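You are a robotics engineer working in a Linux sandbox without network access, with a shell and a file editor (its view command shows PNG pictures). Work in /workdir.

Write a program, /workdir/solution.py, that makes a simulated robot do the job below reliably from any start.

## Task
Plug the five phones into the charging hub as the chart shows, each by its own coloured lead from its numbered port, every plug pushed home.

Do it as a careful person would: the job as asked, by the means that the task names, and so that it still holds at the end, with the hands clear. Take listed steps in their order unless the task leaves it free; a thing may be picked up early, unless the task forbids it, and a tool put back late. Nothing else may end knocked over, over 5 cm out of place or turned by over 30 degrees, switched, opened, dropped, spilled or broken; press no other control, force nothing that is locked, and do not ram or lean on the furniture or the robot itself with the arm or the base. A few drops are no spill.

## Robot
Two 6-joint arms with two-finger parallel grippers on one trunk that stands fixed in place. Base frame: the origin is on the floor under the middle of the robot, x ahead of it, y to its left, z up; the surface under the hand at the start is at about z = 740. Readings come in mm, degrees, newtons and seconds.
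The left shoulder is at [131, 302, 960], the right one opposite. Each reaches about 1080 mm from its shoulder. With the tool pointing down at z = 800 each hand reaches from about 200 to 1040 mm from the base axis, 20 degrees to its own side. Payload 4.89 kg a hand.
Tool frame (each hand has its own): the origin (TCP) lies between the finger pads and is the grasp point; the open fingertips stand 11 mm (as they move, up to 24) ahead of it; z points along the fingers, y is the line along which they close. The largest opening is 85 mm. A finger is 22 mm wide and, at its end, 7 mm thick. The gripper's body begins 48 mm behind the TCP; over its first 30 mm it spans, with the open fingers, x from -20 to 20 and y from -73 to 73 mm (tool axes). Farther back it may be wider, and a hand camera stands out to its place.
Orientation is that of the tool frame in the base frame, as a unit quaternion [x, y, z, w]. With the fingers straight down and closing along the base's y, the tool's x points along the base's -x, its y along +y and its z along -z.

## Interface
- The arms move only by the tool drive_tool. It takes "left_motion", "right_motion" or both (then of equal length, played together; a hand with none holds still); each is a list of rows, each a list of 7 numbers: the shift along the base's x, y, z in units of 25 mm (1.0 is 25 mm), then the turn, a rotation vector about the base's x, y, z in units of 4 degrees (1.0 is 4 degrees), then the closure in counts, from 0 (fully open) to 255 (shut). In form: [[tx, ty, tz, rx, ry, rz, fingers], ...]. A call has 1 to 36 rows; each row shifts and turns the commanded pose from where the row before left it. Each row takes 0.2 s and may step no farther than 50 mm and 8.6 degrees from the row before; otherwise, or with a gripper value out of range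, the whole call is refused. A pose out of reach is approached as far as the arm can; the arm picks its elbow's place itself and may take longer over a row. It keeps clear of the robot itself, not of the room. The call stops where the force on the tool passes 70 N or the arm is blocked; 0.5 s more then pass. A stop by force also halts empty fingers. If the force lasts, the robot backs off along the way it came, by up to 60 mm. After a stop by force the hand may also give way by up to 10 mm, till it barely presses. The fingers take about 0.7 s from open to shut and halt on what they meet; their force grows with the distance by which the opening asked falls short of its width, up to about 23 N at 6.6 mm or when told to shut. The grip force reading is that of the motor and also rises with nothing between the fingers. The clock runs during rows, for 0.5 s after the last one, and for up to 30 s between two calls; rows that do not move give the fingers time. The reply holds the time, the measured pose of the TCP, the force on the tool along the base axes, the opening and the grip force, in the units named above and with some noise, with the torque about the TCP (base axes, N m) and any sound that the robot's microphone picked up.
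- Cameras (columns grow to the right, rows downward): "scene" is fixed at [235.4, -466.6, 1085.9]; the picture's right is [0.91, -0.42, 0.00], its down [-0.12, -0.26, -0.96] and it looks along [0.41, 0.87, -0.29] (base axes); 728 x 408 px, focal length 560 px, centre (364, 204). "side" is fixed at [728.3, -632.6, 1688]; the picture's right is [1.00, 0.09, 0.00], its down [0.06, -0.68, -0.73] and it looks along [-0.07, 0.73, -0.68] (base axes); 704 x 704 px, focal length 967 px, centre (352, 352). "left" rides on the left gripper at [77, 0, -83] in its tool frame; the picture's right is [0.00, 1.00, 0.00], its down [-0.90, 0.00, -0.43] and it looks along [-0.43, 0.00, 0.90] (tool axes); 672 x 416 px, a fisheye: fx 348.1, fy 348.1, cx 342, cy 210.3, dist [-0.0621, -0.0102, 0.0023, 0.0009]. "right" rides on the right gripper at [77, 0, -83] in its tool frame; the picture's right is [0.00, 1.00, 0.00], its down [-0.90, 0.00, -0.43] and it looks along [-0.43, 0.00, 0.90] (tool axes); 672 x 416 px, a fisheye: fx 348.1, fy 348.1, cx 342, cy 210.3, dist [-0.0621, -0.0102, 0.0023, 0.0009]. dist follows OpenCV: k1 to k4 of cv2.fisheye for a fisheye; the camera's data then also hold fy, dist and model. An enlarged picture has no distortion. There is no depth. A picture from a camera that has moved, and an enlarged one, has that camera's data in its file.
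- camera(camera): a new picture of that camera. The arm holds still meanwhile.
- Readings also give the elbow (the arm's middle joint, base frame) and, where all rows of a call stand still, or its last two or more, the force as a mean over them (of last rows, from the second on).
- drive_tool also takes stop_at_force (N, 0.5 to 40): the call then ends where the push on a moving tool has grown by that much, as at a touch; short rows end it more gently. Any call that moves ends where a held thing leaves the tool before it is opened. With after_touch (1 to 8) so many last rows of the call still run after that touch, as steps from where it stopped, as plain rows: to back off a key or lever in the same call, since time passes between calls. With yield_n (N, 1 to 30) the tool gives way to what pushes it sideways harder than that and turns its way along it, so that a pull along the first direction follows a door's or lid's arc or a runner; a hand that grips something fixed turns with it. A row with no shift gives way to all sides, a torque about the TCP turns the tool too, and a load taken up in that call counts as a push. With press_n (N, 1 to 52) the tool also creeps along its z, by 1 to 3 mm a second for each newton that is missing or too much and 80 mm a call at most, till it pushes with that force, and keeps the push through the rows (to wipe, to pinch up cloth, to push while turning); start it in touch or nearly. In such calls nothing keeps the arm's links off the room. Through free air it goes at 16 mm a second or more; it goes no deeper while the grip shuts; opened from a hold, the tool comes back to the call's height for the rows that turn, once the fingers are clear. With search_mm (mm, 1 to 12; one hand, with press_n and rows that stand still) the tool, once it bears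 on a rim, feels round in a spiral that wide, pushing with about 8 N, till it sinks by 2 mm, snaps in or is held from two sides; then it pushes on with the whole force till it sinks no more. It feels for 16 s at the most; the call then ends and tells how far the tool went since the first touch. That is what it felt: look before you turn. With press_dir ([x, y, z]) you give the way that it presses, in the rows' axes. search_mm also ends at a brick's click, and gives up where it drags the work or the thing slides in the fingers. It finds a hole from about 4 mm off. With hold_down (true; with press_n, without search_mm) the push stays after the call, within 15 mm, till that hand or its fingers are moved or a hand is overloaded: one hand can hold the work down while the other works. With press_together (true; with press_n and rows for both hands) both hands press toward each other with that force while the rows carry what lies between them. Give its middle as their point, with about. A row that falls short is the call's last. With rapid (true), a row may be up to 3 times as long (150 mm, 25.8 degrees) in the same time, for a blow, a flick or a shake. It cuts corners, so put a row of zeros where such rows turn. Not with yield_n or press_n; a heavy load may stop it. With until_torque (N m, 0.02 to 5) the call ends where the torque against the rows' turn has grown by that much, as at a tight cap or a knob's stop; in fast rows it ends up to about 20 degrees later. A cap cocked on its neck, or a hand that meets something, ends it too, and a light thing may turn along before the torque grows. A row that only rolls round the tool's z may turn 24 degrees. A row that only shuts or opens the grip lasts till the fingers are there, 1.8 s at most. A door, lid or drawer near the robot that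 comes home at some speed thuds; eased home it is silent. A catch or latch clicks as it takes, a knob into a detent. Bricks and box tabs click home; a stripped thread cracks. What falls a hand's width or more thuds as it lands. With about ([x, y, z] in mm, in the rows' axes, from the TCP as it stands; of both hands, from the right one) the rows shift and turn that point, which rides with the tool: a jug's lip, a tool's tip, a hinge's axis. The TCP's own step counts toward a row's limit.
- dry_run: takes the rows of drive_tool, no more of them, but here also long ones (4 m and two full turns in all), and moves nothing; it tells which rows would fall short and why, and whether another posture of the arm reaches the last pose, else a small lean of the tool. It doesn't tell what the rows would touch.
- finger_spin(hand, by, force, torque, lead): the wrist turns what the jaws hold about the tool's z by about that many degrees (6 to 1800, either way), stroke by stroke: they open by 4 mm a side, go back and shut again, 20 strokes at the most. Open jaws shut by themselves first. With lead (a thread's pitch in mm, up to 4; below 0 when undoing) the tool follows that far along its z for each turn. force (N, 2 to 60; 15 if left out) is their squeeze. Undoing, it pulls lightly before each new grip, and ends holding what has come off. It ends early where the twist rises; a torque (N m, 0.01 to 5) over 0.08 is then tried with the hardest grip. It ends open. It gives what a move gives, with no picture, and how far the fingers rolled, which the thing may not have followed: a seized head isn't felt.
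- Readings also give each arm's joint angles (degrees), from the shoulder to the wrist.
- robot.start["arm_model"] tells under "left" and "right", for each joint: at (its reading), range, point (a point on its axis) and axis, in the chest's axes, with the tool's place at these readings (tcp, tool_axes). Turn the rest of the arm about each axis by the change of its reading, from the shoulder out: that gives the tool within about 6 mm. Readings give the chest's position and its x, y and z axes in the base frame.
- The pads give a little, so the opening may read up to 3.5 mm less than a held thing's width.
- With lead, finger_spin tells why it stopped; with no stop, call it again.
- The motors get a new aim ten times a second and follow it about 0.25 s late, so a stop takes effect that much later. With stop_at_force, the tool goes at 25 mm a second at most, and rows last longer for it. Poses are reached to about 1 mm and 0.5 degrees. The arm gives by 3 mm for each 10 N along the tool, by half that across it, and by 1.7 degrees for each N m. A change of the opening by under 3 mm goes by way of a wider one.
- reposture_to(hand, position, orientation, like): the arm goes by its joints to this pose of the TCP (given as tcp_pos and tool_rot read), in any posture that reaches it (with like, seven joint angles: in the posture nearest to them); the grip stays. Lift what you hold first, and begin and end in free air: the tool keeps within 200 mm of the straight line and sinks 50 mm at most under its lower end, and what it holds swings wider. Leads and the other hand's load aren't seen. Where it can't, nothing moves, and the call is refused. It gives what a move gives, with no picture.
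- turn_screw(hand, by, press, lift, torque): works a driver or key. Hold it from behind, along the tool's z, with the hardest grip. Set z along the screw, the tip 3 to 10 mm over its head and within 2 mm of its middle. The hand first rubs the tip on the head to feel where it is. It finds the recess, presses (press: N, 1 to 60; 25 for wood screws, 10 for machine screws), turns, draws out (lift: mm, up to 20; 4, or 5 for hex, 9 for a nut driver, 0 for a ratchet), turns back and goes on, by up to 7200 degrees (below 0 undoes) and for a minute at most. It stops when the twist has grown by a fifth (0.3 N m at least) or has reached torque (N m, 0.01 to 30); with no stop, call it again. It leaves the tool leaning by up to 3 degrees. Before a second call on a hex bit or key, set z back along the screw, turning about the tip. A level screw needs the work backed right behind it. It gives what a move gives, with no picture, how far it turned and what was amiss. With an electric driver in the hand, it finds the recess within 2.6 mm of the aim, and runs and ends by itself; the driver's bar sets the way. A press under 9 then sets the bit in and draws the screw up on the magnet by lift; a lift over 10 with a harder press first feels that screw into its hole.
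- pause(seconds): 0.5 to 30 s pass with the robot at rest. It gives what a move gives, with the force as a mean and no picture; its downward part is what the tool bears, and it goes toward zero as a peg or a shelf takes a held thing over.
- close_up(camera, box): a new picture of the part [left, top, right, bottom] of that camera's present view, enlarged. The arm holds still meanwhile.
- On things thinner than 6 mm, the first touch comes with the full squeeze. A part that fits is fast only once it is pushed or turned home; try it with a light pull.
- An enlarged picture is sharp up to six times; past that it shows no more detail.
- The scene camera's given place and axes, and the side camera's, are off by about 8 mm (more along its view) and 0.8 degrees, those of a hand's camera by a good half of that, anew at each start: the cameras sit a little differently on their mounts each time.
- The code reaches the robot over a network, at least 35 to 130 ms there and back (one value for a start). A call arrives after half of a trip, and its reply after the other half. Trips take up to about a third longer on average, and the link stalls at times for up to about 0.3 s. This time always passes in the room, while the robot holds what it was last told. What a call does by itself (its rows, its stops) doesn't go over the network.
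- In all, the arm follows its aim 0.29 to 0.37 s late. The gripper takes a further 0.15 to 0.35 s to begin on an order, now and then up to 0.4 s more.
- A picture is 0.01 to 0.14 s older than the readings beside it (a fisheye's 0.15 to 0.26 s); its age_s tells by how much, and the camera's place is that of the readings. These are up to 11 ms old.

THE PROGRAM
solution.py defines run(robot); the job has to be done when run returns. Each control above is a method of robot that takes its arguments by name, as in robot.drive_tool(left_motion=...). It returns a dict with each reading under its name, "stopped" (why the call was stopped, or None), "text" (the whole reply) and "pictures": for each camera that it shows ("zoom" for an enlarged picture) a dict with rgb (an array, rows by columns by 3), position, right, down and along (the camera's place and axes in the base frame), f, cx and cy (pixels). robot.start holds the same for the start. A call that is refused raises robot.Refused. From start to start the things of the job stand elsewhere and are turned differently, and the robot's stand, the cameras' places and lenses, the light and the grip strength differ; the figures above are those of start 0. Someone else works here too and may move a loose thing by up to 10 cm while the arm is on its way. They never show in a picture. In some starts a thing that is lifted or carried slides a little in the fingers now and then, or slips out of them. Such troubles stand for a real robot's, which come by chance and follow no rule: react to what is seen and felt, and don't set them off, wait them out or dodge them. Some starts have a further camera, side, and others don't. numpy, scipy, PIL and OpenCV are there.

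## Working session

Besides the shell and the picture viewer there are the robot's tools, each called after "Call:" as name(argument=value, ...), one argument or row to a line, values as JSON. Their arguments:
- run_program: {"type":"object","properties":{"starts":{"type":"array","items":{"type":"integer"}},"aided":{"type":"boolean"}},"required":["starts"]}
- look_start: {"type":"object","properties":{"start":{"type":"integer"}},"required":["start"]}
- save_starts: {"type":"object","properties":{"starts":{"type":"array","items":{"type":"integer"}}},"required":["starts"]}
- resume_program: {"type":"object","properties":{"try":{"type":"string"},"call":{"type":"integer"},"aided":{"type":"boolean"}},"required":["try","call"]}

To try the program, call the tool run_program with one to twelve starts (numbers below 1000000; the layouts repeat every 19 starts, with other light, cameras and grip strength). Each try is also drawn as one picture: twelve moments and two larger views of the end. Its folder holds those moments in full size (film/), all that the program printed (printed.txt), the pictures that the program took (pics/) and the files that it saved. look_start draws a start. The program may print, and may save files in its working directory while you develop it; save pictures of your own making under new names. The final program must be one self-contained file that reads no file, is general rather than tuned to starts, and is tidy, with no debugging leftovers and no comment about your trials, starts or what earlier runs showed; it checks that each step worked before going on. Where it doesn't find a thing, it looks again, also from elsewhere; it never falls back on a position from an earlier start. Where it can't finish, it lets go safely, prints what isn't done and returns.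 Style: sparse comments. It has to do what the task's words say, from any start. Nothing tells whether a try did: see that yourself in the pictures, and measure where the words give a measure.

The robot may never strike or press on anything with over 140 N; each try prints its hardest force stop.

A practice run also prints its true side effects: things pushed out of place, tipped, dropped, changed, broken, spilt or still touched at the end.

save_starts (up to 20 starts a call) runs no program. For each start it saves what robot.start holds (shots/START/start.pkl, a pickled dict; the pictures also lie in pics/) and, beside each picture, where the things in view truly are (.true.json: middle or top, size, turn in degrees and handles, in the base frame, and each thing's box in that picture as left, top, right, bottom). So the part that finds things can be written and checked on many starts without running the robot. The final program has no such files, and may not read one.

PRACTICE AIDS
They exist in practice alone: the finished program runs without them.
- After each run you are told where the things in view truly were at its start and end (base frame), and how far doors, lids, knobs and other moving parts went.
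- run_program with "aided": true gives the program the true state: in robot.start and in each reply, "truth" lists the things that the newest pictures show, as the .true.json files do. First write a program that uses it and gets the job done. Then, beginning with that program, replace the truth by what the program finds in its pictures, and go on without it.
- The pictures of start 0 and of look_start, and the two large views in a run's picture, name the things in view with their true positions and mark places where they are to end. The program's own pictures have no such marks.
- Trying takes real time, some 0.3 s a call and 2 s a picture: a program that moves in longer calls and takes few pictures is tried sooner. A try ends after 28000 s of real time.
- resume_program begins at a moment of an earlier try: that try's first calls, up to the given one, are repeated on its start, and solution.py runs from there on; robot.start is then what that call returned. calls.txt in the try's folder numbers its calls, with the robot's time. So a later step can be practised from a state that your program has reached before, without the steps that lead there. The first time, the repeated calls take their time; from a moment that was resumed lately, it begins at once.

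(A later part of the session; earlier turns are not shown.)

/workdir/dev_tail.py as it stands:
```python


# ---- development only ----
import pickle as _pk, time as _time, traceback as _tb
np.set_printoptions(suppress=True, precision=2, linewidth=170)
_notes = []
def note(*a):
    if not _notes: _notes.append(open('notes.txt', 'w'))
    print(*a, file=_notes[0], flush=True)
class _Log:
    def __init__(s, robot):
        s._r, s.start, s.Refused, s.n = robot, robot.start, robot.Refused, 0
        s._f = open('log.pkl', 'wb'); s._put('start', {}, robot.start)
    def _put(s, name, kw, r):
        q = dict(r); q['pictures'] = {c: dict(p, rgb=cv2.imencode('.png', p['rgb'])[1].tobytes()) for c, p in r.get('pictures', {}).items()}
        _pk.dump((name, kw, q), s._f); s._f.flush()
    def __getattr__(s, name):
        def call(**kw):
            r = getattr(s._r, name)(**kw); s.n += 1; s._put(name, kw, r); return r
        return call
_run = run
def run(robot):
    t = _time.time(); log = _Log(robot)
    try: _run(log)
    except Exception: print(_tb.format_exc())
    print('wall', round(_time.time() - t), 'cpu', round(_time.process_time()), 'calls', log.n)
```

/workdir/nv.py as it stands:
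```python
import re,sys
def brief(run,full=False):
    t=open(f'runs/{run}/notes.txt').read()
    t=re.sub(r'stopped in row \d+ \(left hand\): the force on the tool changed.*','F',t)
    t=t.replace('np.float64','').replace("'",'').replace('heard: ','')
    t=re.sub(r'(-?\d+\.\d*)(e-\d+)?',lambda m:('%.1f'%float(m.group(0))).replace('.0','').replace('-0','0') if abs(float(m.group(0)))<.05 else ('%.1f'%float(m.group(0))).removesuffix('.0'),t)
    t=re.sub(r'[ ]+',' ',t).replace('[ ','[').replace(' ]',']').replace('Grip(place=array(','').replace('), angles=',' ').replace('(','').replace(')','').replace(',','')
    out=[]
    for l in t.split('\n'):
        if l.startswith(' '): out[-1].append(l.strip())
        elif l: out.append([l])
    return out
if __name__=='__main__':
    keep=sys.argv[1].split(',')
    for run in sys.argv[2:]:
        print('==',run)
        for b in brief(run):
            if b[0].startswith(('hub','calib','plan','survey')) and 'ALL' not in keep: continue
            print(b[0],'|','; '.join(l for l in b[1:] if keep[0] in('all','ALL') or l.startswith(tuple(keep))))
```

```bash
cd /workdir; ls; wc -l src/*.py dev_tail.py; cat odd.py; ls runs | tail -30
```

```text
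base.py
build.sh
cal_t.py
dev_tail.py
ed.py
exp.py
exp_latch.py
exp_reseat.py
geo.py
lib.py
m0.npy
mont.py
mos.py
nv.py
nv.sh
odd.py
pics
plug_t.py
replay.py
runs
shots
solution.py
src
src_010
start0
t1.py
t2.py
t3.py
t4.py
t5.py
t6.py
t7.py
t8.py
t9.py
t_drag.py
t_station.py
v
  281 src/1_head.py
  140 src/2_station.py
  299 src/3_plugs.py
  589 src/4_job.py
   26 dev_tail.py
 1335 total
import sys,re,glob,numpy as np
from nv import brief
num=lambda s:[float(x) for x in re.findall(r'-?\d+\.?\d*(?:e-?\d+)?',s)]
S={'insp':[], 'after':[], 'loc':[], 'held':[], 'sock':[], 'short':[]}
for run in sorted(r[5:] for a in sys.argv[1:] for r in glob.glob(f'runs/{a}*')):
    n=-1
    for b in brief(run):
        t='; '.join(b[1:])
        n+=b[0].startswith('survey')
        if b[0].startswith('take') and (t.count('pushed')!=1 or 'snap' not in t or 'seated' not in t or 'lay down' in t) or b[0].startswith('shift') and 'carried True' not in t or b[0].startswith(('reseat','lost')):
            print(run,f'#{n}',b[0],'|',t[:700])
    sec=None
    for l in open(f'runs/{run}/notes.txt'):
        if not l.startswith(' '): sec=l.split()[0]
        if l.startswith('  seated'): S['insp' if sec!='take' else 'after'].append(num(l[l.index('['):])+['phone' in l])
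        if l.startswith('  located'): S['loc'].append(num(l))
        if l.startswith('  held'): S['held'].append(num(l))
        if l.startswith('  socket'): S['sock'].append(num(l))
        if l.startswith('  pushed'): S['short'].append(num(l)[:1])
np.set_printoptions(suppress=True,precision=2,linewidth=170)
for k,v in S.items():
    if v: v=np.array(v); print(k,len(v),'min',v.min(0),'max',v.max(0))
v=np.array(S['insp'])
for p in(0,1): w=v[v[:,-1]==p]; print('insp phone',p,np.percentile(w[:,0],[0,5,50,95,100]),np.percentile(w[:,6],[0,5,50]))
009_start16
010_start0
010_start11
010_start15
010_start18
010_start3
010_start7
011_start11
012_start15
013_start0
013_start1
013_start11
013_start2
013_start4
013_start5
013_start7
013_start8
014_start0
017_start10
017_start1008
017_start1010
017_start1011
017_start1015
017_start12
017_start2005
017_start2009
017_start2014
017_start2019
017_start6
017_start9
```

```bash
cd /workdir; cat src/1_head.py src/2_station.py
```

```text
"""Plug five phones into the charging hub as its chart shows.

Once the hub is found, all places are in its frame: the origin is on the table under the
middle port, x points into the hub, y to the left and z up (mm, degrees).
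"""
import math
from collections import Counter
from dataclasses import dataclass, replace
from functools import cached_property
from itertools import product

import cv2
import numpy as np
from scipy.ndimage import map_coordinates
from scipy.optimize import least_squares, linear_sum_assignment
from scipy.spatial.transform import Rotation

X, Y, Z = np.eye(3)
POINTING_DOWN = np.diag([-1., 1., -1.])
ROUGH_TABLE = 740.
REACH = (285., 900.)
MAX_YAW = 135.
FINGER_LENGTH = 24.
FINGER_HALF = 11.

PORT_HEIGHT = 36.
PORT_PITCH = 40.
SLOT_PITCH = 80.
HUB_HEIGHT = 53.
PHONE_TOP = 42.
CARRY_HEIGHT = 58.
STAND_OFF = 9.
PUSH = 15.
TUG = 3.5
MAX_STEPS = 45

CABLE = 3.6
CABLE_LENGTH = 340.
BODY_HALF = 12.
BOOT_END = 23.
TRACE_STEP = 8.
HUES = {'red': (-20, 10), 'orange': (10, 35), 'yellow': (35, 75), 'green': (100, 170), 'blue': (200, 240)}
LABEL = {colour: k + 1 for k, colour in enumerate(HUES)}


@dataclass(frozen=True)
class Kind:
    name: str
    width: float
    height: float
    shell: float
    socket: tuple


WIDE = Kind('wide', 16., 8., 9., (13.1, 5.5))
NARROW = Kind('narrow', 12.4, 7.2, 6.5, (9.3, 3.5))


class GiveUp(Exception):
    pass


def vec(*values):
    return np.array(values, float)


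def norm(v):
    return np.linalg.norm(v, axis=-1)


def wrap(angle):
    return (angle + 180) % 360 - 180


def turned(angles):
    """Axes (ahead, left, up) for a heading, a nose-up pitch and a roll."""
    yaw, pitch, roll = angles
    return Rotation.from_euler('ZYX', [yaw, -pitch, roll], degrees=True).as_matrix()


def angles_of(axes):
    return Rotation.from_matrix(axes).as_euler('ZYX', degrees=True) * [1, -1, 1]


def heading(yaw):
    return vec(math.cos(math.radians(yaw)), math.sin(math.radians(yaw)), 0)


def lattice(corner, column_step, row_step, columns, rows):
    return corner + np.arange(columns)[None, :, None] * column_step + np.arange(rows)[:, None, None] * row_step


def lookup(image, uv, method=cv2.INTER_LINEAR):
    uv = uv.astype(np.float32)
    return cv2.remap(image, uv[..., 0], uv[..., 1], method)


def box_image(width, height, step, columns, rows):
    x = np.abs(np.arange(columns) - (columns - 1) / 2)
    y = np.abs(np.arange(rows) - (rows - 1) / 2)
    return np.outer(np.clip(height / 2 / step - y + .5, 0, 1), np.clip(width / 2 / step - x + .5, 0, 1))


def hue_labels(rgb, saturation=.3):
    h, s, v = cv2.split(cv2.cvtColor(rgb / 255, cv2.COLOR_RGB2HSV))
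    h = (h + 60) % 360 - 60
    labels = np.zeros(h.shape, np.uint8)
    for colour, (low, high) in HUES.items():
        labels[(h >= low) & (h < high) & (s > saturation) & (s * v > .05)] = LABEL[colour]
    return cv2.medianBlur(labels, 3)


class View:
    """One picture with its camera, corrected by the hand's calibration."""

    def __init__(self, picture, hand):
        self.rgb = picture['rgb'].astype(np.float32) * hand.balance
        self.f, self.centre = picture['f'], vec(picture['cx'], picture['cy'])
        self.dist = picture.get('dist')
        axes = np.array([picture['right'], picture['down'], picture['along']], float).T
        self.given_axes = hand.frame.T @ Rotation.from_matrix(axes).as_matrix()
        self.given_place = (picture['position'] - hand.origin) @ hand.frame
        self.station = hand.station
        self.remount(hand.mount)

    def remount(self, mount):
        self.place = self.given_place + self.given_axes @ mount[:3]
        self.axes = self.given_axes @ Rotation.from_rotvec(mount[3:], degrees=True).as_matrix()

    def project(self, points):
        q = (points - self.place) @ self.axes
        if self.dist is None:
            return q[..., :2] / np.maximum(q[..., 2:], 1e-3) * self.f + self.centre
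        return fisheye(q, self.dist) * self.f + self.centre

    def ray(self, uv):
        xy = (uv - self.centre) / self.f
        return np.concatenate([xy, np.ones_like(xy[..., :1])], -1) @ self.axes.T

    def at_height(self, uv, z):
        ray = self.ray(uv)
        return self.place + ray * ((z - self.place[2]) / np.minimum(ray[..., 2:], -1e-3))

    def sees(self, points, margin=0):
        uv = self.project(points)
        return np.all((uv >= margin) & (uv <= vec(*self.rgb.shape[1::-1]) - 1 - margin), -1)

    def sample(self, points):
        return lookup(self.rgb, self.project(points))

    def label_at(self, points):
        return lookup(self.labels, self.project(points), cv2.INTER_NEAREST)

    def unmasked(self):
        self.station = (0, 0)
        return self

    @cached_property
    def labels(self):
        """The lead colour at each pixel; 0 on the table, the hub and the racks."""
        labels = hue_labels(cv2.GaussianBlur(self.rgb, (0, 0), .7))
        v, u = np.nonzero(labels)
        for z in (0, PHONE_TOP):
            x, y, _ = self.at_height(np.stack([u, v], -1), z).T
            hidden = (x > 2 - 3 * (z > 0)) & (y > self.station[0]) & (y < self.station[1])
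            labels[v[hidden], u[hidden]] = 0
        return labels


def fisheye(q, dist):
    r = np.hypot(q[..., 0], q[..., 1]) + 1e-9
    t = np.minimum(np.arctan2(r, q[..., 2]), 1.6)
    return q[..., :2] * (t * np.polyval([*dist[::-1], 1], t * t) / r)[..., None]


class Hand:
    """One arm with its camera. Axes and angles are those of turned(), fingers down at zero."""

    def __init__(self, robot, side):
        self.robot, self.side = robot, side
        self.origin, self.frame = ROUGH_TABLE * Z, np.eye(3)
        self.mount, self.balance = np.zeros(6), np.ones(3, np.float32)
        self.station = (0, 0)
        self.closure = 0
        self.heard = ''
        self.take(robot.start)
        self.aim, self.angles = self.p.copy(), angles_of(self.axes)
        self.lens = robot.start['pictures'][side]
        view = View(self.lens, self)
        self.eye, self.eye_axes = (view.place - self.p) @ self.axes, self.axes.T @ view.axes
        self.foot = np.add(robot.start['arm_model'][side]['point'][0], robot.start['chest position'])

    def take(self, reply):
        self.reply = reply
        self.p = (reply[self.side + '_tcp_pos'] - self.origin) @ self.frame
        self.axes = self.frame.T @ Rotation.from_quat(reply[self.side + '_tool_rot']).as_matrix() @ POINTING_DOWN
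        self.force = np.array(reply[self.side + '_wrist_force']) @ self.frame
        self.width = reply[self.side + '_width']
        self.heard += ' '.join(line for line in reply['text'].splitlines() if line.startswith('heard'))

    def shift_frame(self, origin, yaw):
        axes = turned((yaw, 0, 0))
        self.aim, self.angles = (self.aim - origin) @ axes, self.angles - [yaw, 0, 0]
        self.origin, self.frame = self.origin + self.frame @ origin, self.frame @ axes
        self.take(self.reply)

    def reachable(self, p):
        out = (p - (self.foot - self.origin) @ self.frame) * [1, 1, 0]
        distance = norm(out)[..., None]
        return p + out * (np.clip(distance, *REACH) / distance - 1)

    def drive(self, rows, **options):
        for k in range(0, len(rows), 36):
            self.take(self.robot.drive_tool(**{self.side + '_motion': rows[k:k + 36]}, **options))
            if self.reply['stopped']:
                return False
        return True

    def move(self, *poses, step=45., rest=0, **options):
        """Go through (place, angles) poses; None keeps the angles. False if the move was cut short."""
        rows = []
        for p, angles in poses:
            start = np.r_[self.aim, self.angles]
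            goal = np.r_[p, self.angles if angles is None else angles]
            count = max(1, math.ceil(1.5 * max(norm((goal - start)[:3]) / step, norm((goal - start)[3:]) / 7.5)))
            for t in np.arange(1, count + 1) / count:
                pose = start + (goal - start) * t * t * (3 - 2 * t)
                turn = Rotation.from_matrix(turned(pose[3:]) @ turned(self.angles).T).as_rotvec(degrees=True)
                rows.append([*(self.frame @ (pose[:3] - self.aim) / 25), *(self.frame @ turn / 4), self.closure])
                self.aim, self.angles = pose[:3], pose[3:]
        done = self.drive(rows + [[0] * 6 + [self.closure]] * rest, **options)
        if not done or norm(self.p - self.aim) > 9:
            self.aim, self.angles = self.p.copy(), angles_of(self.axes)
            return False
        return True

    def settle(self, goal, tolerance, tries=6):
        """Correct the aim till the measured place is within the tolerance of each axis."""
        for _ in range(tries):
            if np.all(np.abs(goal - self.p) <= tolerance):
                return
            self.move((self.aim + .6 * (goal - self.p), None))

    def open_to(self, width):
        self.closure = int(np.clip(round((85.2 - width) * 3), 0, 255))
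        self.drive([[0] * 6 + [self.closure]])

    def travel(self, p, angles, level=95., rest=0):
        """Go to a pose with the fingertips above everything on the table."""
        p = self.reachable(p)
        level += FINGER_LENGTH
        poses = [(p, angles)]
        if norm((p - self.aim)[:2]) > 8 or norm(self.angles - angles) > 8:
            if p[2] < level:
                poses.insert(0, (vec(*p[:2], level), angles))
            if self.aim[2] < level - 1:
                poses.insert(0, (vec(*self.aim[:2], level), None))
        return self.move(*poses, rest=rest)

    def place_eye(self, place, angles, level=60.):
        self.travel(place - turned(angles) @ self.eye, angles, level, rest=2)

    def face(self, target, angles, distance):
        self.place_eye(target - distance * turned(angles) @ self.eye_axes[:, 2], angles)

    def enlarge(self, box):
        reply = self.robot.close_up(camera=self.side, box=[int(round(b)) for b in box])
        return View(reply['pictures']['zoom'], self)

    def look_at(self, target, radius):
        """An enlarged picture of what lies within the radius of the target."""
        lens = self.lens
        q = ((target - self.p) @ self.axes - self.eye) @ self.eye_axes - self.mount[:3]
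        rows, columns = lens['rgb'].shape[:2]
        half = np.clip(lens['f'] * math.atan(radius / norm(q)), 50, rows / 2)
        middle = fisheye(q, lens['dist']) * lens['f'] + [lens['cx'], lens['cy']]
        middle = np.clip(middle, half, [columns - half, rows - half])
        return self.enlarge([*(middle - half), *(middle + half)])

    def look_wide(self):
        return View(self.robot.camera(camera=self.side)['pictures'][self.side], self)


def find_hub(view):
    """The hub's number tiles in a wide picture: match, place of the middle port, heading."""
    step, size = 2., 131
    template = np.zeros((size, size))
    for k in range(-2, 3):
        tile = box_image(28, 28, step, size, size) - .45 * box_image(12, 18, step, size, size)
        template += np.roll(tile, int(k * PORT_PITCH / step), 1)
    template = cv2.GaussianBlur(template[53:78, 11:120].astype(np.float32), (0, 0), 1)
    best = (0, None, 0)
    for yaw in range(-30, 31, 2):
        axes = turned((yaw, 0, 0))
        corner = vec(*view.place[:2], HUB_HEIGHT) + axes @ vec(0, -600, 0)
        points = lattice(corner, step * axes[:, 1], step * axes[:, 0], 600, 330)
        image = view.sample(points).min(2)
        contrast = cv2.matchTemplate(image, template, cv2.TM_CCOEFF) / (template.var() * template.size)
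        match = cv2.matchTemplate(image, template, cv2.TM_CCOEFF_NORMED) * np.clip(contrast / 70, 0, 1)
        row, column = np.unravel_index(match.argmax(), match.shape)
        if match[row, column] > best[0]:
            best = (match[row, column], (points[row + 12, column + 54] - 17 * axes[:, 0]) * [1, 1, 0], yaw)
    return best


def find_socket(view, guess, kind, reach, side=Y):
    """The light rim of a socket near a guess in the front plane: its middle and how well it matches."""
    step = .1
    width, height = kind.socket
    size = int((width + 3) / step) | 1, int((height + 3) / step) | 1
    outer, inner, core = (box_image(width + d, height + d, step, *size) for d in (1.4, 0, -1.8))
    template = (outer - inner) / (outer - inner).sum() - (inner - core) / (inner - core).sum()
    n = int(reach / step)
    corner = guess - step * (side * (size[0] // 2 + n) + Z * (size[1] // 2 + n))
    points = lattice(corner, step * side, step * Z, size[0] + 2 * n, size[1] + 2 * n)
    image = np.log(view.sample(points).min(2) + 20)
    match = cv2.GaussianBlur(cv2.matchTemplate(image, template.astype(np.float32), cv2.TM_CCORR), (0, 0), 1)
    row, column = np.add(np.unravel_index(match[1:-1, 1:-1].argmax(), (2 * n - 1, 2 * n - 1)), 1)
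    place = guess + step * (side * (column - n + peak(*match[row, column - 1:column + 2]))
                            + Z * (row - n + peak(*match[row - 1:row + 2, column])))
    patch = image[row:row + size[1], column:column + size[0]]
    y, x = np.abs(np.indices(patch.shape) - (vec(*patch.shape)[:, None, None] - 1) / 2) * step
    rim, hole = outer - inner > .5, inner - core > .5
    ends, lower, left = x - width / 2 > y - height / 2, *(np.indices(patch.shape) < vec(*patch.shape)[:, None, None] / 2)
    contrast = min(np.median(patch[rim & part]) - np.median(patch[hole & part])
                   for part in (ends & left, ends & ~left, ~ends & lower, ~ends & ~lower))
    return place, contrast if view.sees(place, 15) else 0


def peak(before, top, after):
    return np.clip((after - before) / (2 * (2 * top - before - after) + 1e-9), -1, 1)


def hub_ports(pose):
    return pose[:3] + np.arange(2, -3, -1)[:, None] * PORT_PITCH * heading(pose[3] + 90)


def calibrate(hand):
    """Find the hub's ports from several sides; that also tells how the camera sits on the hand."""
    guess = vec(0, 0, PORT_HEIGHT, 0, *hand.mount)
    spread = vec(10, 10, 10, 3, 6, 6, 6, .6, .6, .6)
    state, seen = guess, []

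    def errors(x):
        out = [(x - guess) / spread]
        for view, index, uv in seen:
            view.remount(x[4:])
            ports = hub_ports(x)[index]
            out.append(((view.project(ports) - uv) * norm(ports - view.place)[:, None] / view.f).ravel() / .2)
        return np.concatenate(out)

    looks = [(0, 35, 290), (0, 52, 235), (32, 40, 235), (20, 12, 235), (0, 0, 225), (-20, 12, 235), (-32, 40, 235)]
    for yaw, pitch, distance in looks:
        hand.face(state[:3], (yaw, pitch, 0), distance)
        view = hand.look_at(state[:3], 108)
        found = [find_socket(view, port, WIDE, 9 if len(seen) > 1 else 16, heading(state[3] + 90))
                 for port in hub_ports(state)]
        index = [k for k, (_, contrast) in enumerate(found) if contrast > .12]
        if len(index) >= 3:
            seen.append((view, index, view.project(np.array([found[k][0] for k in index]))))
            fit = least_squares(errors, state, loss='soft_l1', f_scale=2)
            state, hand.mount = fit.x, fit.x[4:]
    if len(seen) < 5 or np.median(np.abs(fit.fun[10:])) > 2:
        return False
    hand.shift_frame(state[:3] - PORT_HEIGHT * Z, state[3])
    return True


def find_phones(hand, angles):
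    """The socket and the colour of each phone in the racks beside the hub."""
    phones = []
    for sign in (1, -1):
        middle = vec(0, sign * 3 * SLOT_PITCH, PORT_HEIGHT)
        hand.face(middle, angles, 270)
        view = hand.look_at(middle, 118)
        for slot in (2, 3, 4):
            place, contrast = find_socket(view, vec(0, sign * slot * SLOT_PITCH, PORT_HEIGHT), NARROW, 9)
            if contrast > .12:
                place = view.at_height(view.project(place), PORT_HEIGHT)
                front = lattice(place + vec(0, -22, -2), Y, Z, 45, 5)[:, np.abs(np.arange(-22, 23)) > 8]
                phones.append((place, np.median(view.sample(front), (0, 1))))
    return phones


def read_chart(view):
    """The chart's table, from port 1 down: the lead's colour and the phone's colour patch."""
    up = vec(math.sin(math.radians(15)), 0, math.cos(math.radians(15)))
    image = view.sample(lattice(vec(180, 300, 70) + 330 * up, -Y, -up, 600, 400))
    labels = hue_labels(image)
    choices = []
    for colour in HUES:
        mask = cv2.morphologyEx(np.uint8(labels == LABEL[colour]), cv2.MORPH_OPEN, np.ones((7, 13)))
        _, _, stats, middles = cv2.connectedComponentsWithStats(mask)
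        choices.append([m for (_, _, w, h, area), m in zip(stats[1:], middles[1:])
                        if 1.4 < w / h < 3.5 and 150 < area < 800])
    best = (2.5, None, None)
    for patches in map(np.array, product(*choices)):
        order = np.argsort(patches[:, 1])
        slope, first = np.polyfit(np.arange(5), patches[order], 1)
        error = norm(first + np.arange(5)[:, None] * slope - patches[order]).max()
        if error < best[0] and 15 < slope[1] < 36 and abs(slope[0]) < 8:
            best = (error, order, patches[order])
    _, order, patches = best
    if order is None:
        return None
    pitch = (patches[-1, 1] - patches[0, 1]) / 4
    paper = np.percentile(image[int(patches[0, 1]):int(patches[-1, 1]), int(patches[0, 0]):][:, :int(6 * pitch)], 70, (0, 1))
    spots = patches + [6.05 * pitch, 0]
    colours = [np.median(cv2.getRectSubPix(image, (7, 7), tuple(spot)), (0, 1)) for spot in spots]
    return [(list(HUES)[k], colour / paper * paper.mean()) for k, colour in zip(order, colours)]


def match_colours(wanted, seen):
    """For each wanted colour the index of the one seen that is most like it."""
    def features(colours):
        logs = np.log(np.array(colours) + 8)
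        brightness = logs.mean(1, keepdims=True)
        tint = logs - brightness
        return np.hstack([tint - tint.mean(0), .7 * (brightness - brightness.mean())])
    cost = norm(features(wanted)[:, None] - features(seen)[None]) ** 2
    return linear_sum_assignment(cost)[1]
```

```bash
cd /workdir; cat src/3_plugs.py
```

```text
@dataclass
class Plug:
    colour: str
    kind: Kind
    place: np.ndarray
    axes: np.ndarray
    score: float = 0.
    gripped: bool = False
    seated: bool = False

    def moved(self, shift, turn):
        return replace(self, place=self.place + self.axes @ shift, axes=self.axes @ turn)

    def relative_to(self, hand):
        return replace(self, place=(self.place - hand.p) @ hand.axes, axes=hand.axes.T @ self.axes)

    def carried_by(self, hand):
        return replace(self, place=hand.p + hand.axes @ self.place, axes=hand.axes @ self.axes)

    def world(self, points):
        return self.place + points @ self.axes.T

    @property
    def yaw(self):
        return math.degrees(math.atan2(self.axes[1, 0], self.axes[0, 0]))

    @property
    def tip(self):
        return self.world((BODY_HALF + self.kind.shell) * X)


def plug_solids(kind):
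    """Corner points of a plug's rounded body and of the cone behind it."""
    radius = 1.8
    octant = np.array([(i, j, 4 - i - j) for i in range(5) for j in range(5 - i)], float)
    corner = vec(BODY_HALF, kind.width / 2, kind.height / 2) - radius + radius * octant / norm(octant)[:, None]
    body = np.vstack([corner * signs for signs in product((1, -1), repeat=3)])
    ring = np.array([heading(a)[[2, 0, 1]] for a in range(0, 360, 20)])
    return body, np.vstack([3.2 * ring - BODY_HALF * X, 2.3 * ring - BOOT_END * X])


SOLIDS = {kind: plug_solids(kind) for kind in (WIDE, NARROW)}


def outline(view, plug):
    """Points of the plug's own frame that lie on its outline in the view, and their outward normals there."""
    scale = view.f / norm(plug.place - view.place)
    parts = []
    for solid in SOLIDS[plug.kind]:
        uv = view.project(plug.world(solid)).astype(np.float32)
        hull = cv2.convexHull(uv, returnPoints=False).ravel()
        hull = np.r_[hull, hull[0]]
        edges = np.diff(uv[hull], axis=0)
        normals = edges[:, ::-1] * [1, -1] / (norm(edges)[:, None] + 1e-9)
        ends = np.r_[0, np.cumsum(norm(edges))]
        along = np.arange(0, ends[-1], .7 * scale)
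        points = np.stack([np.interp(along, ends, column) for column in solid[hull].T], -1)
        parts.append((points, normals[np.searchsorted(ends, along, 'right') - 1], uv[hull[:-1]], normals))
    kept = []
    for (points, normals, _, _), (_, _, corners, sides) in (parts, parts[::-1]):
        outside = ((view.project(plug.world(points))[:, None] - corners) * sides).sum(-1).max(1) > .6 * scale
        keep = outside & (points[:, 0] > 1 - BOOT_END)
        if plug.gripped:  # the pads mirror the colour of its sides
            keep &= (points[:, 0] < 1.5 - BODY_HALF) | (np.abs(points[:, 1]) < plug.kind.width / 2 - 2.2)
        if plug.seated:  # and so does the face around the socket
            keep &= points[:, 0] < BODY_HALF - 4
        kept.append((points[keep], normals[keep]))
    return (np.vstack(part) for part in zip(*kept))


def find_edges(view, plug, reach):
    """Where the plug's colour ends near its outline: points, normals, pixels, and how many points were in view."""
    points, normals = outline(view, plug)
    uv = view.project(plug.world(points))
    scale = view.f / norm(plug.place - view.place)
    n = int(reach * scale) + 2
    beyond = int(.8 * scale) + 1
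    steps = np.arange(-n, n + beyond + 1)
    labels = lookup(view.labels, uv[:, None] + steps[:, None] * normals[:, None], cv2.INTER_NEAREST)
    own = labels == LABEL[plug.colour]
    other = (labels > 0) & ~own
    ends = own[:, :2 * n] & ~own[:, 1:2 * n + 1] & (labels[:, beyond + 1:] == 0)
    nearest = np.where(ends, np.abs(steps[:2 * n] + .5), np.inf).argmin(1)
    found = ends.any(1)
    hidden = ~found & other[:, n:n + beyond + 1].any(1)
    points, normals = points[found], normals[found]
    uv = uv[found] + (steps[nearest[found], None] + .5) * normals
    if len(uv):
        hue = np.radians(np.mean(HUES[plug.colour]) - vec(0, 120, 240))
        across = np.linspace(-1, 1, 13) * max(2.5, .3 * scale)
        chroma = lookup(view.rgb, uv[:, None] + across[:, None] * normals[:, None]) @ np.cos(hue)
        level = (chroma - chroma[:, -1:]) / np.maximum(chroma[:, :1] - chroma[:, -1:], 1)
        uv = uv + (2 * np.clip(level, 0, 1).mean(1, keepdims=True) - 1) * across[-1] * normals
    return points, normals, uv, len(found) - .7 * hidden.sum()


def fit_plug(views, plug, spread=(9, 9, 9, 40, 30, 30), reaches=(5, 4, 3, 2, 1.4, 1, .7)):
    """Fit the plug's outline to the views; spread is how far (mm, degrees; its own axes) it may lie from the guess."""
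    def posed(x):
        return plug.moved(x[:3], Rotation.from_rotvec(x[3:], degrees=True).as_matrix())

    def errors(x):
        at = posed(x)
        return np.concatenate([((view.project(at.world(points)) - uv) * normals).sum(1)
                               * norm(at.place - view.place) / view.f for view, points, normals, uv, _ in edges])

    x, prior = np.zeros(6), (.5 / np.array(spread)) ** 2
    for reach in reaches:
        edges = [(view, *find_edges(view, posed(x), reach)) for view in views]
        for _ in range(2):
            error = errors(x)
            slopes = np.stack([(errors(x + d) - error) * 100 for d in np.eye(6) / 100], 1)
            weighted = slopes.T / (1 + (error / (reach / 4)) ** 2)
            x = x - np.linalg.solve(weighted @ slopes + np.diag(prior), weighted @ error + prior * x)
    fitted = posed(x)
    blur = max(.3, 1.8 * norm(fitted.place - views[0].place) / views[0].f)
    fitted.score = np.exp(-(errors(x) / blur) ** 2).sum() / max(1, sum(edge[-1] for edge in edges))
    return fitted


class Map:
    """The lead colours on a patch of the table, one cell a millimetre."""

    def __init__(self, views, low, size):
        self.corner = vec(*low[:2])
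        points = lattice(vec(*self.corner, 4), X, Y, *size)
        self.labels = np.max([view.label_at(points) for view in views], 0)
        self.lines = {}

    def at(self, image, points):
        cells = (points[..., :2] - self.corner).reshape(-1, 2)
        return map_coordinates(image, cells.T[::-1], order=1).reshape(points.shape[:-1])

    def own(self, colour):
        return np.float32(self.labels == LABEL[colour])

    def others(self, colour):
        mask = np.uint8((self.labels > 0) & (self.labels != LABEL[colour]))
        mask = cv2.morphologyEx(mask, cv2.MORPH_OPEN, np.ones((2, 2)))
        hidden = [np.int32(line - self.corner + .5) for other, line in self.lines.items() if other != colour]
        return np.float32(cv2.polylines(mask, hidden, False, 1, 2))

    def room(self, colour, points):
        """The distance from each point to the nearest other lead."""
        distances = cv2.distanceTransform(np.uint8(1 - self.others(colour)), cv2.DIST_L2, 3)
        return np.minimum(self.at(distances, points), 99)


def spot_plugs(table, colour):
    """Plug-shaped patches of a colour as rough plugs, the likeliest first."""
    own = table.own(colour)
    maybe = np.maximum(own, .55 * table.others(colour))
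    body = np.array(list(product(range(-10, 11, 2), range(-4, 5, 2))))
    boot = np.array(list(product(range(-24, -13, 2), (-1, 0, 1))))
    ring = np.array([*product((15, 17, 19), range(-6, 7, 2)), *product(range(-10, 11, 4), (-12, 12)),
                     *product((-19, -17, -15), (-7, -5.5, 5.5, 7))])
    shifts = np.array(list(product(range(-8, 9, 2), repeat=2)))
    turns = np.array([turned((yaw, 0, 0)) for yaw in range(-180, 180, 10)])
    blurred = cv2.GaussianBlur(own, (0, 0), 4)
    found = []
    while blurred.max() > .45 and len(found) < 8:
        cell = cv2.minMaxLoc(blurred)[3]
        cv2.circle(blurred, cell, 13, 0, -1)

        def cover(image, points):
            uv = cell + shifts[:, None, None] + np.einsum('aij,pj->api', turns[:, :2, :2], points)
            return lookup(image, uv.reshape(-1, len(points), 2)).mean(1)

        score = cover(maybe, body) * (.6 + .4 * cover(maybe, boot)) - 1.2 * cover(own, ring)
        shift, turn = divmod(score.argmax(), len(turns))
        found.append(Plug(colour, WIDE, vec(*(table.corner + cell + shifts[shift]), 4), turns[turn], score.max()))
    plugs = []
    for plug in sorted(found, key=lambda p: -p.score):
        if plug.score > .5 and all(norm(plug.place - other.place) > 19 for other in plugs):
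            plugs.append(plug)
    return plugs


def breadth(table, plug):
    strip = plug.world(lattice(vec(-8, -11, 0), X, Y, 17, 23))
    return np.percentile(table.at(table.own(plug.colour), strip).sum(0), 65)


def trace_cable(table, plug):
    """Follow a lead from this plug to its other one: points along it, and how well they lie on it."""
    worth = np.maximum(np.minimum(1, 1.4 * cv2.GaussianBlur(table.own(plug.colour), (0, 0), 1.5)),
                       .4 * table.others(plug.colour))
    turns = np.radians(np.arange(-54, 55, 9))
    yaws = np.radians(plug.yaw + vec(180, 0))
    paths, scores = np.tile(plug.place[:2], (2, 1, 1)), np.zeros(2)
    for _ in range(round((CABLE_LENGTH + 2 * BOOT_END) / TRACE_STEP)):
        parent = np.repeat(np.arange(len(paths)), len(turns))
        yaws = (yaws[:, None] + turns).ravel()
        step = TRACE_STEP * np.c_[np.cos(yaws), np.sin(yaws)]
        ends = paths[parent, -1] + step
        again = (norm(paths[parent, :-1] - ends[:, None]) < .6 * TRACE_STEP).any(1)
        gain = (table.at(worth, ends) + table.at(worth, ends - step / 2)) / 2 - .6 * again
        scores = (scores[:, None] - .5 * turns ** 2).ravel() + gain
        order = np.argsort(-scores)
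        first = np.unique(np.round(np.c_[ends / 2.5, 2 * yaws][order]), axis=0, return_index=True)[1]
        keep = order[np.sort(first)[:150]]
        paths, yaws, scores = np.hstack([paths[parent[keep]], ends[keep, None]]), yaws[keep], scores[keep]
    return paths[0], scores[0] / paths.shape[1]


def locate_plug(views, rough, kinds):
    """The full pose of a plug near a rough one, from several close views."""
    def sketch(z):
        place = views[0].at_height(views[0].project(rough.place), z)
        patch = lattice(place - vec(8, 8, 0), X, Y, 17, 17)
        own = [view.label_at(patch) == LABEL[rough.colour] for view in views]
        return np.min(own, 0).mean() - z / 400, place

    table = Map(views[:1], rough.place - 70, (140, 140))
    near = [p for p in spot_plugs(table, rough.colour) if norm(p.place - rough.place) < 30]
    if not near:
        return None
    rough = min(near, key=lambda p: norm(p.place - rough.place))
    place = max(map(sketch, range(4, 44, 4)), key=lambda s: s[0])[1]
    best = None
    for flip, roll in ((0, 0), (0, 90), (0, 40), (0, -40), (180, 0), (180, 90)):
        for kind in kinds:
            plug = fit_plug(views, Plug(rough.colour, kind, place, rough.axes @ turned((flip, 0, roll))))
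            if best is None or plug.score > best.score:
                best = plug
        if best.score > .8:
            break
    if best.axes[2, 2] < 0:
        best.axes = best.axes * [1, -1, -1]
    return best if best.score > .45 else None


def lead_points(views, middle, radius=75):
    """Points on the leads near a place, from several close views: x, y, height of the top, label."""
    steps = np.arange(-radius, radius, 1.5)
    heights = np.arange(-4, 50, 1.5)
    cells = np.stack(np.meshgrid(middle[0] + steps, middle[1] + steps, indexing='ij'), -1).reshape(-1, 2)
    points = np.c_[cells, np.zeros(len(cells))][:, None] + heights[:, None] * Z
    labels, depths, seen = [], [], []
    for view in views:
        uv = view.project(points)
        depth = cv2.distanceTransform(view.labels, cv2.DIST_L2, 3) * norm(middle - view.place) / view.f
        labels.append(lookup(view.labels, uv, cv2.INTER_NEAREST))
        depths.append(lookup(depth, uv))
        seen.append(view.sees(points))
    labels, seen = np.array(labels), np.array(seen)
    depth = np.where(seen, depths, 9).min(0)
    found = []
    for label in LABEL.values():
        votes = (labels == label).sum(0)
        weight = ((votes >= 2) & (depth > .9)) * np.minimum(depth, 4) ** 2 * np.where(votes == len(views), 1, .15)
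        filled = weight.sum(1) > 1.2
        weight = weight[filled]
        half = np.clip(depth[filled][np.arange(len(weight)), weight.argmax(1)], CABLE / 2, 4)
        z = np.maximum(weight @ heights / weight.sum(1), half)
        found.append(np.c_[cells[filled], z + half, np.full(len(z), label)])
    return np.vstack(found)


@dataclass
class Grip:
    place: np.ndarray
    angles: tuple
    opening: float


def finger_floor(points, firm, place, yaw, opening):
    """How low open fingers can come at a place, and how many hanging cable points they would brush."""
    x, y = np.abs((points[:, :2] - place[:2]) @ turned((yaw, 0, 0))[:2, :2]).T
    out = y - opening / 2
    underside = np.select([out < 9, out < 19, out < 31, out < 48], [0, 9, 33, 48], 999)
    beside = x < FINGER_HALF + 1.5
    brushed = beside & ~firm & (out > 4) & (points[:, 2] > 11)
    top = points[:, 2] - underside
    top = np.where(brushed, np.minimum(top, CABLE * (out < 9)), top)
    return top[beside].max(initial=0), np.sum(brushed & (points[:, 2] > underside))


def plan_grip(plug, points, fixed):
    """The best way to take a plug from among the leads and the fixed things around it, if there is one."""
    yaw, pitch, roll = angles_of(plug.axes)
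    x, y = ((points[:, :2] - plug.place[:2]) @ turned((yaw, 0, 0))[:2, :2]).T
    cos, sin = np.abs(heading(roll)[:2])
    across, tall = plug.kind.width * cos + plug.kind.height * sin, plug.kind.width * sin + plug.kind.height * cos
    itself = (points[:, 3] == LABEL[plug.colour]) & (np.abs(x) < 30) & (np.abs(y) < np.where(x > -16, across / 2 + 4, 6))
    around = np.vstack([points[~itself, :3], fixed])
    firm = np.arange(len(around)) >= np.sum(~itself)
    grips = []
    for shift, gap in product((-3, -5, -7), (5, 3.5, 2.3)):
        place = plug.world(shift * X)
        floor, brushed = finger_floor(around, firm, place, yaw, across + 2 * gap)
        floor = max(min(floor, CABLE + .2) if floor < CABLE + 1.2 else floor, place[2] - tall / 2 - 3)
        depth = place[2] + tall / 2 - floor
        if depth >= 2.8:
            cost = -.15 * shift + .5 * max(0, 7 - depth) - .25 * gap + min(2, brushed / 15)
            grips.append((cost, Grip(vec(*place[:2], floor), (yaw, np.clip(pitch, -8, 12), 0), across + 2 * gap)))
    return min(grips, key=lambda grip: grip[0], default=(0, None))[1]
```

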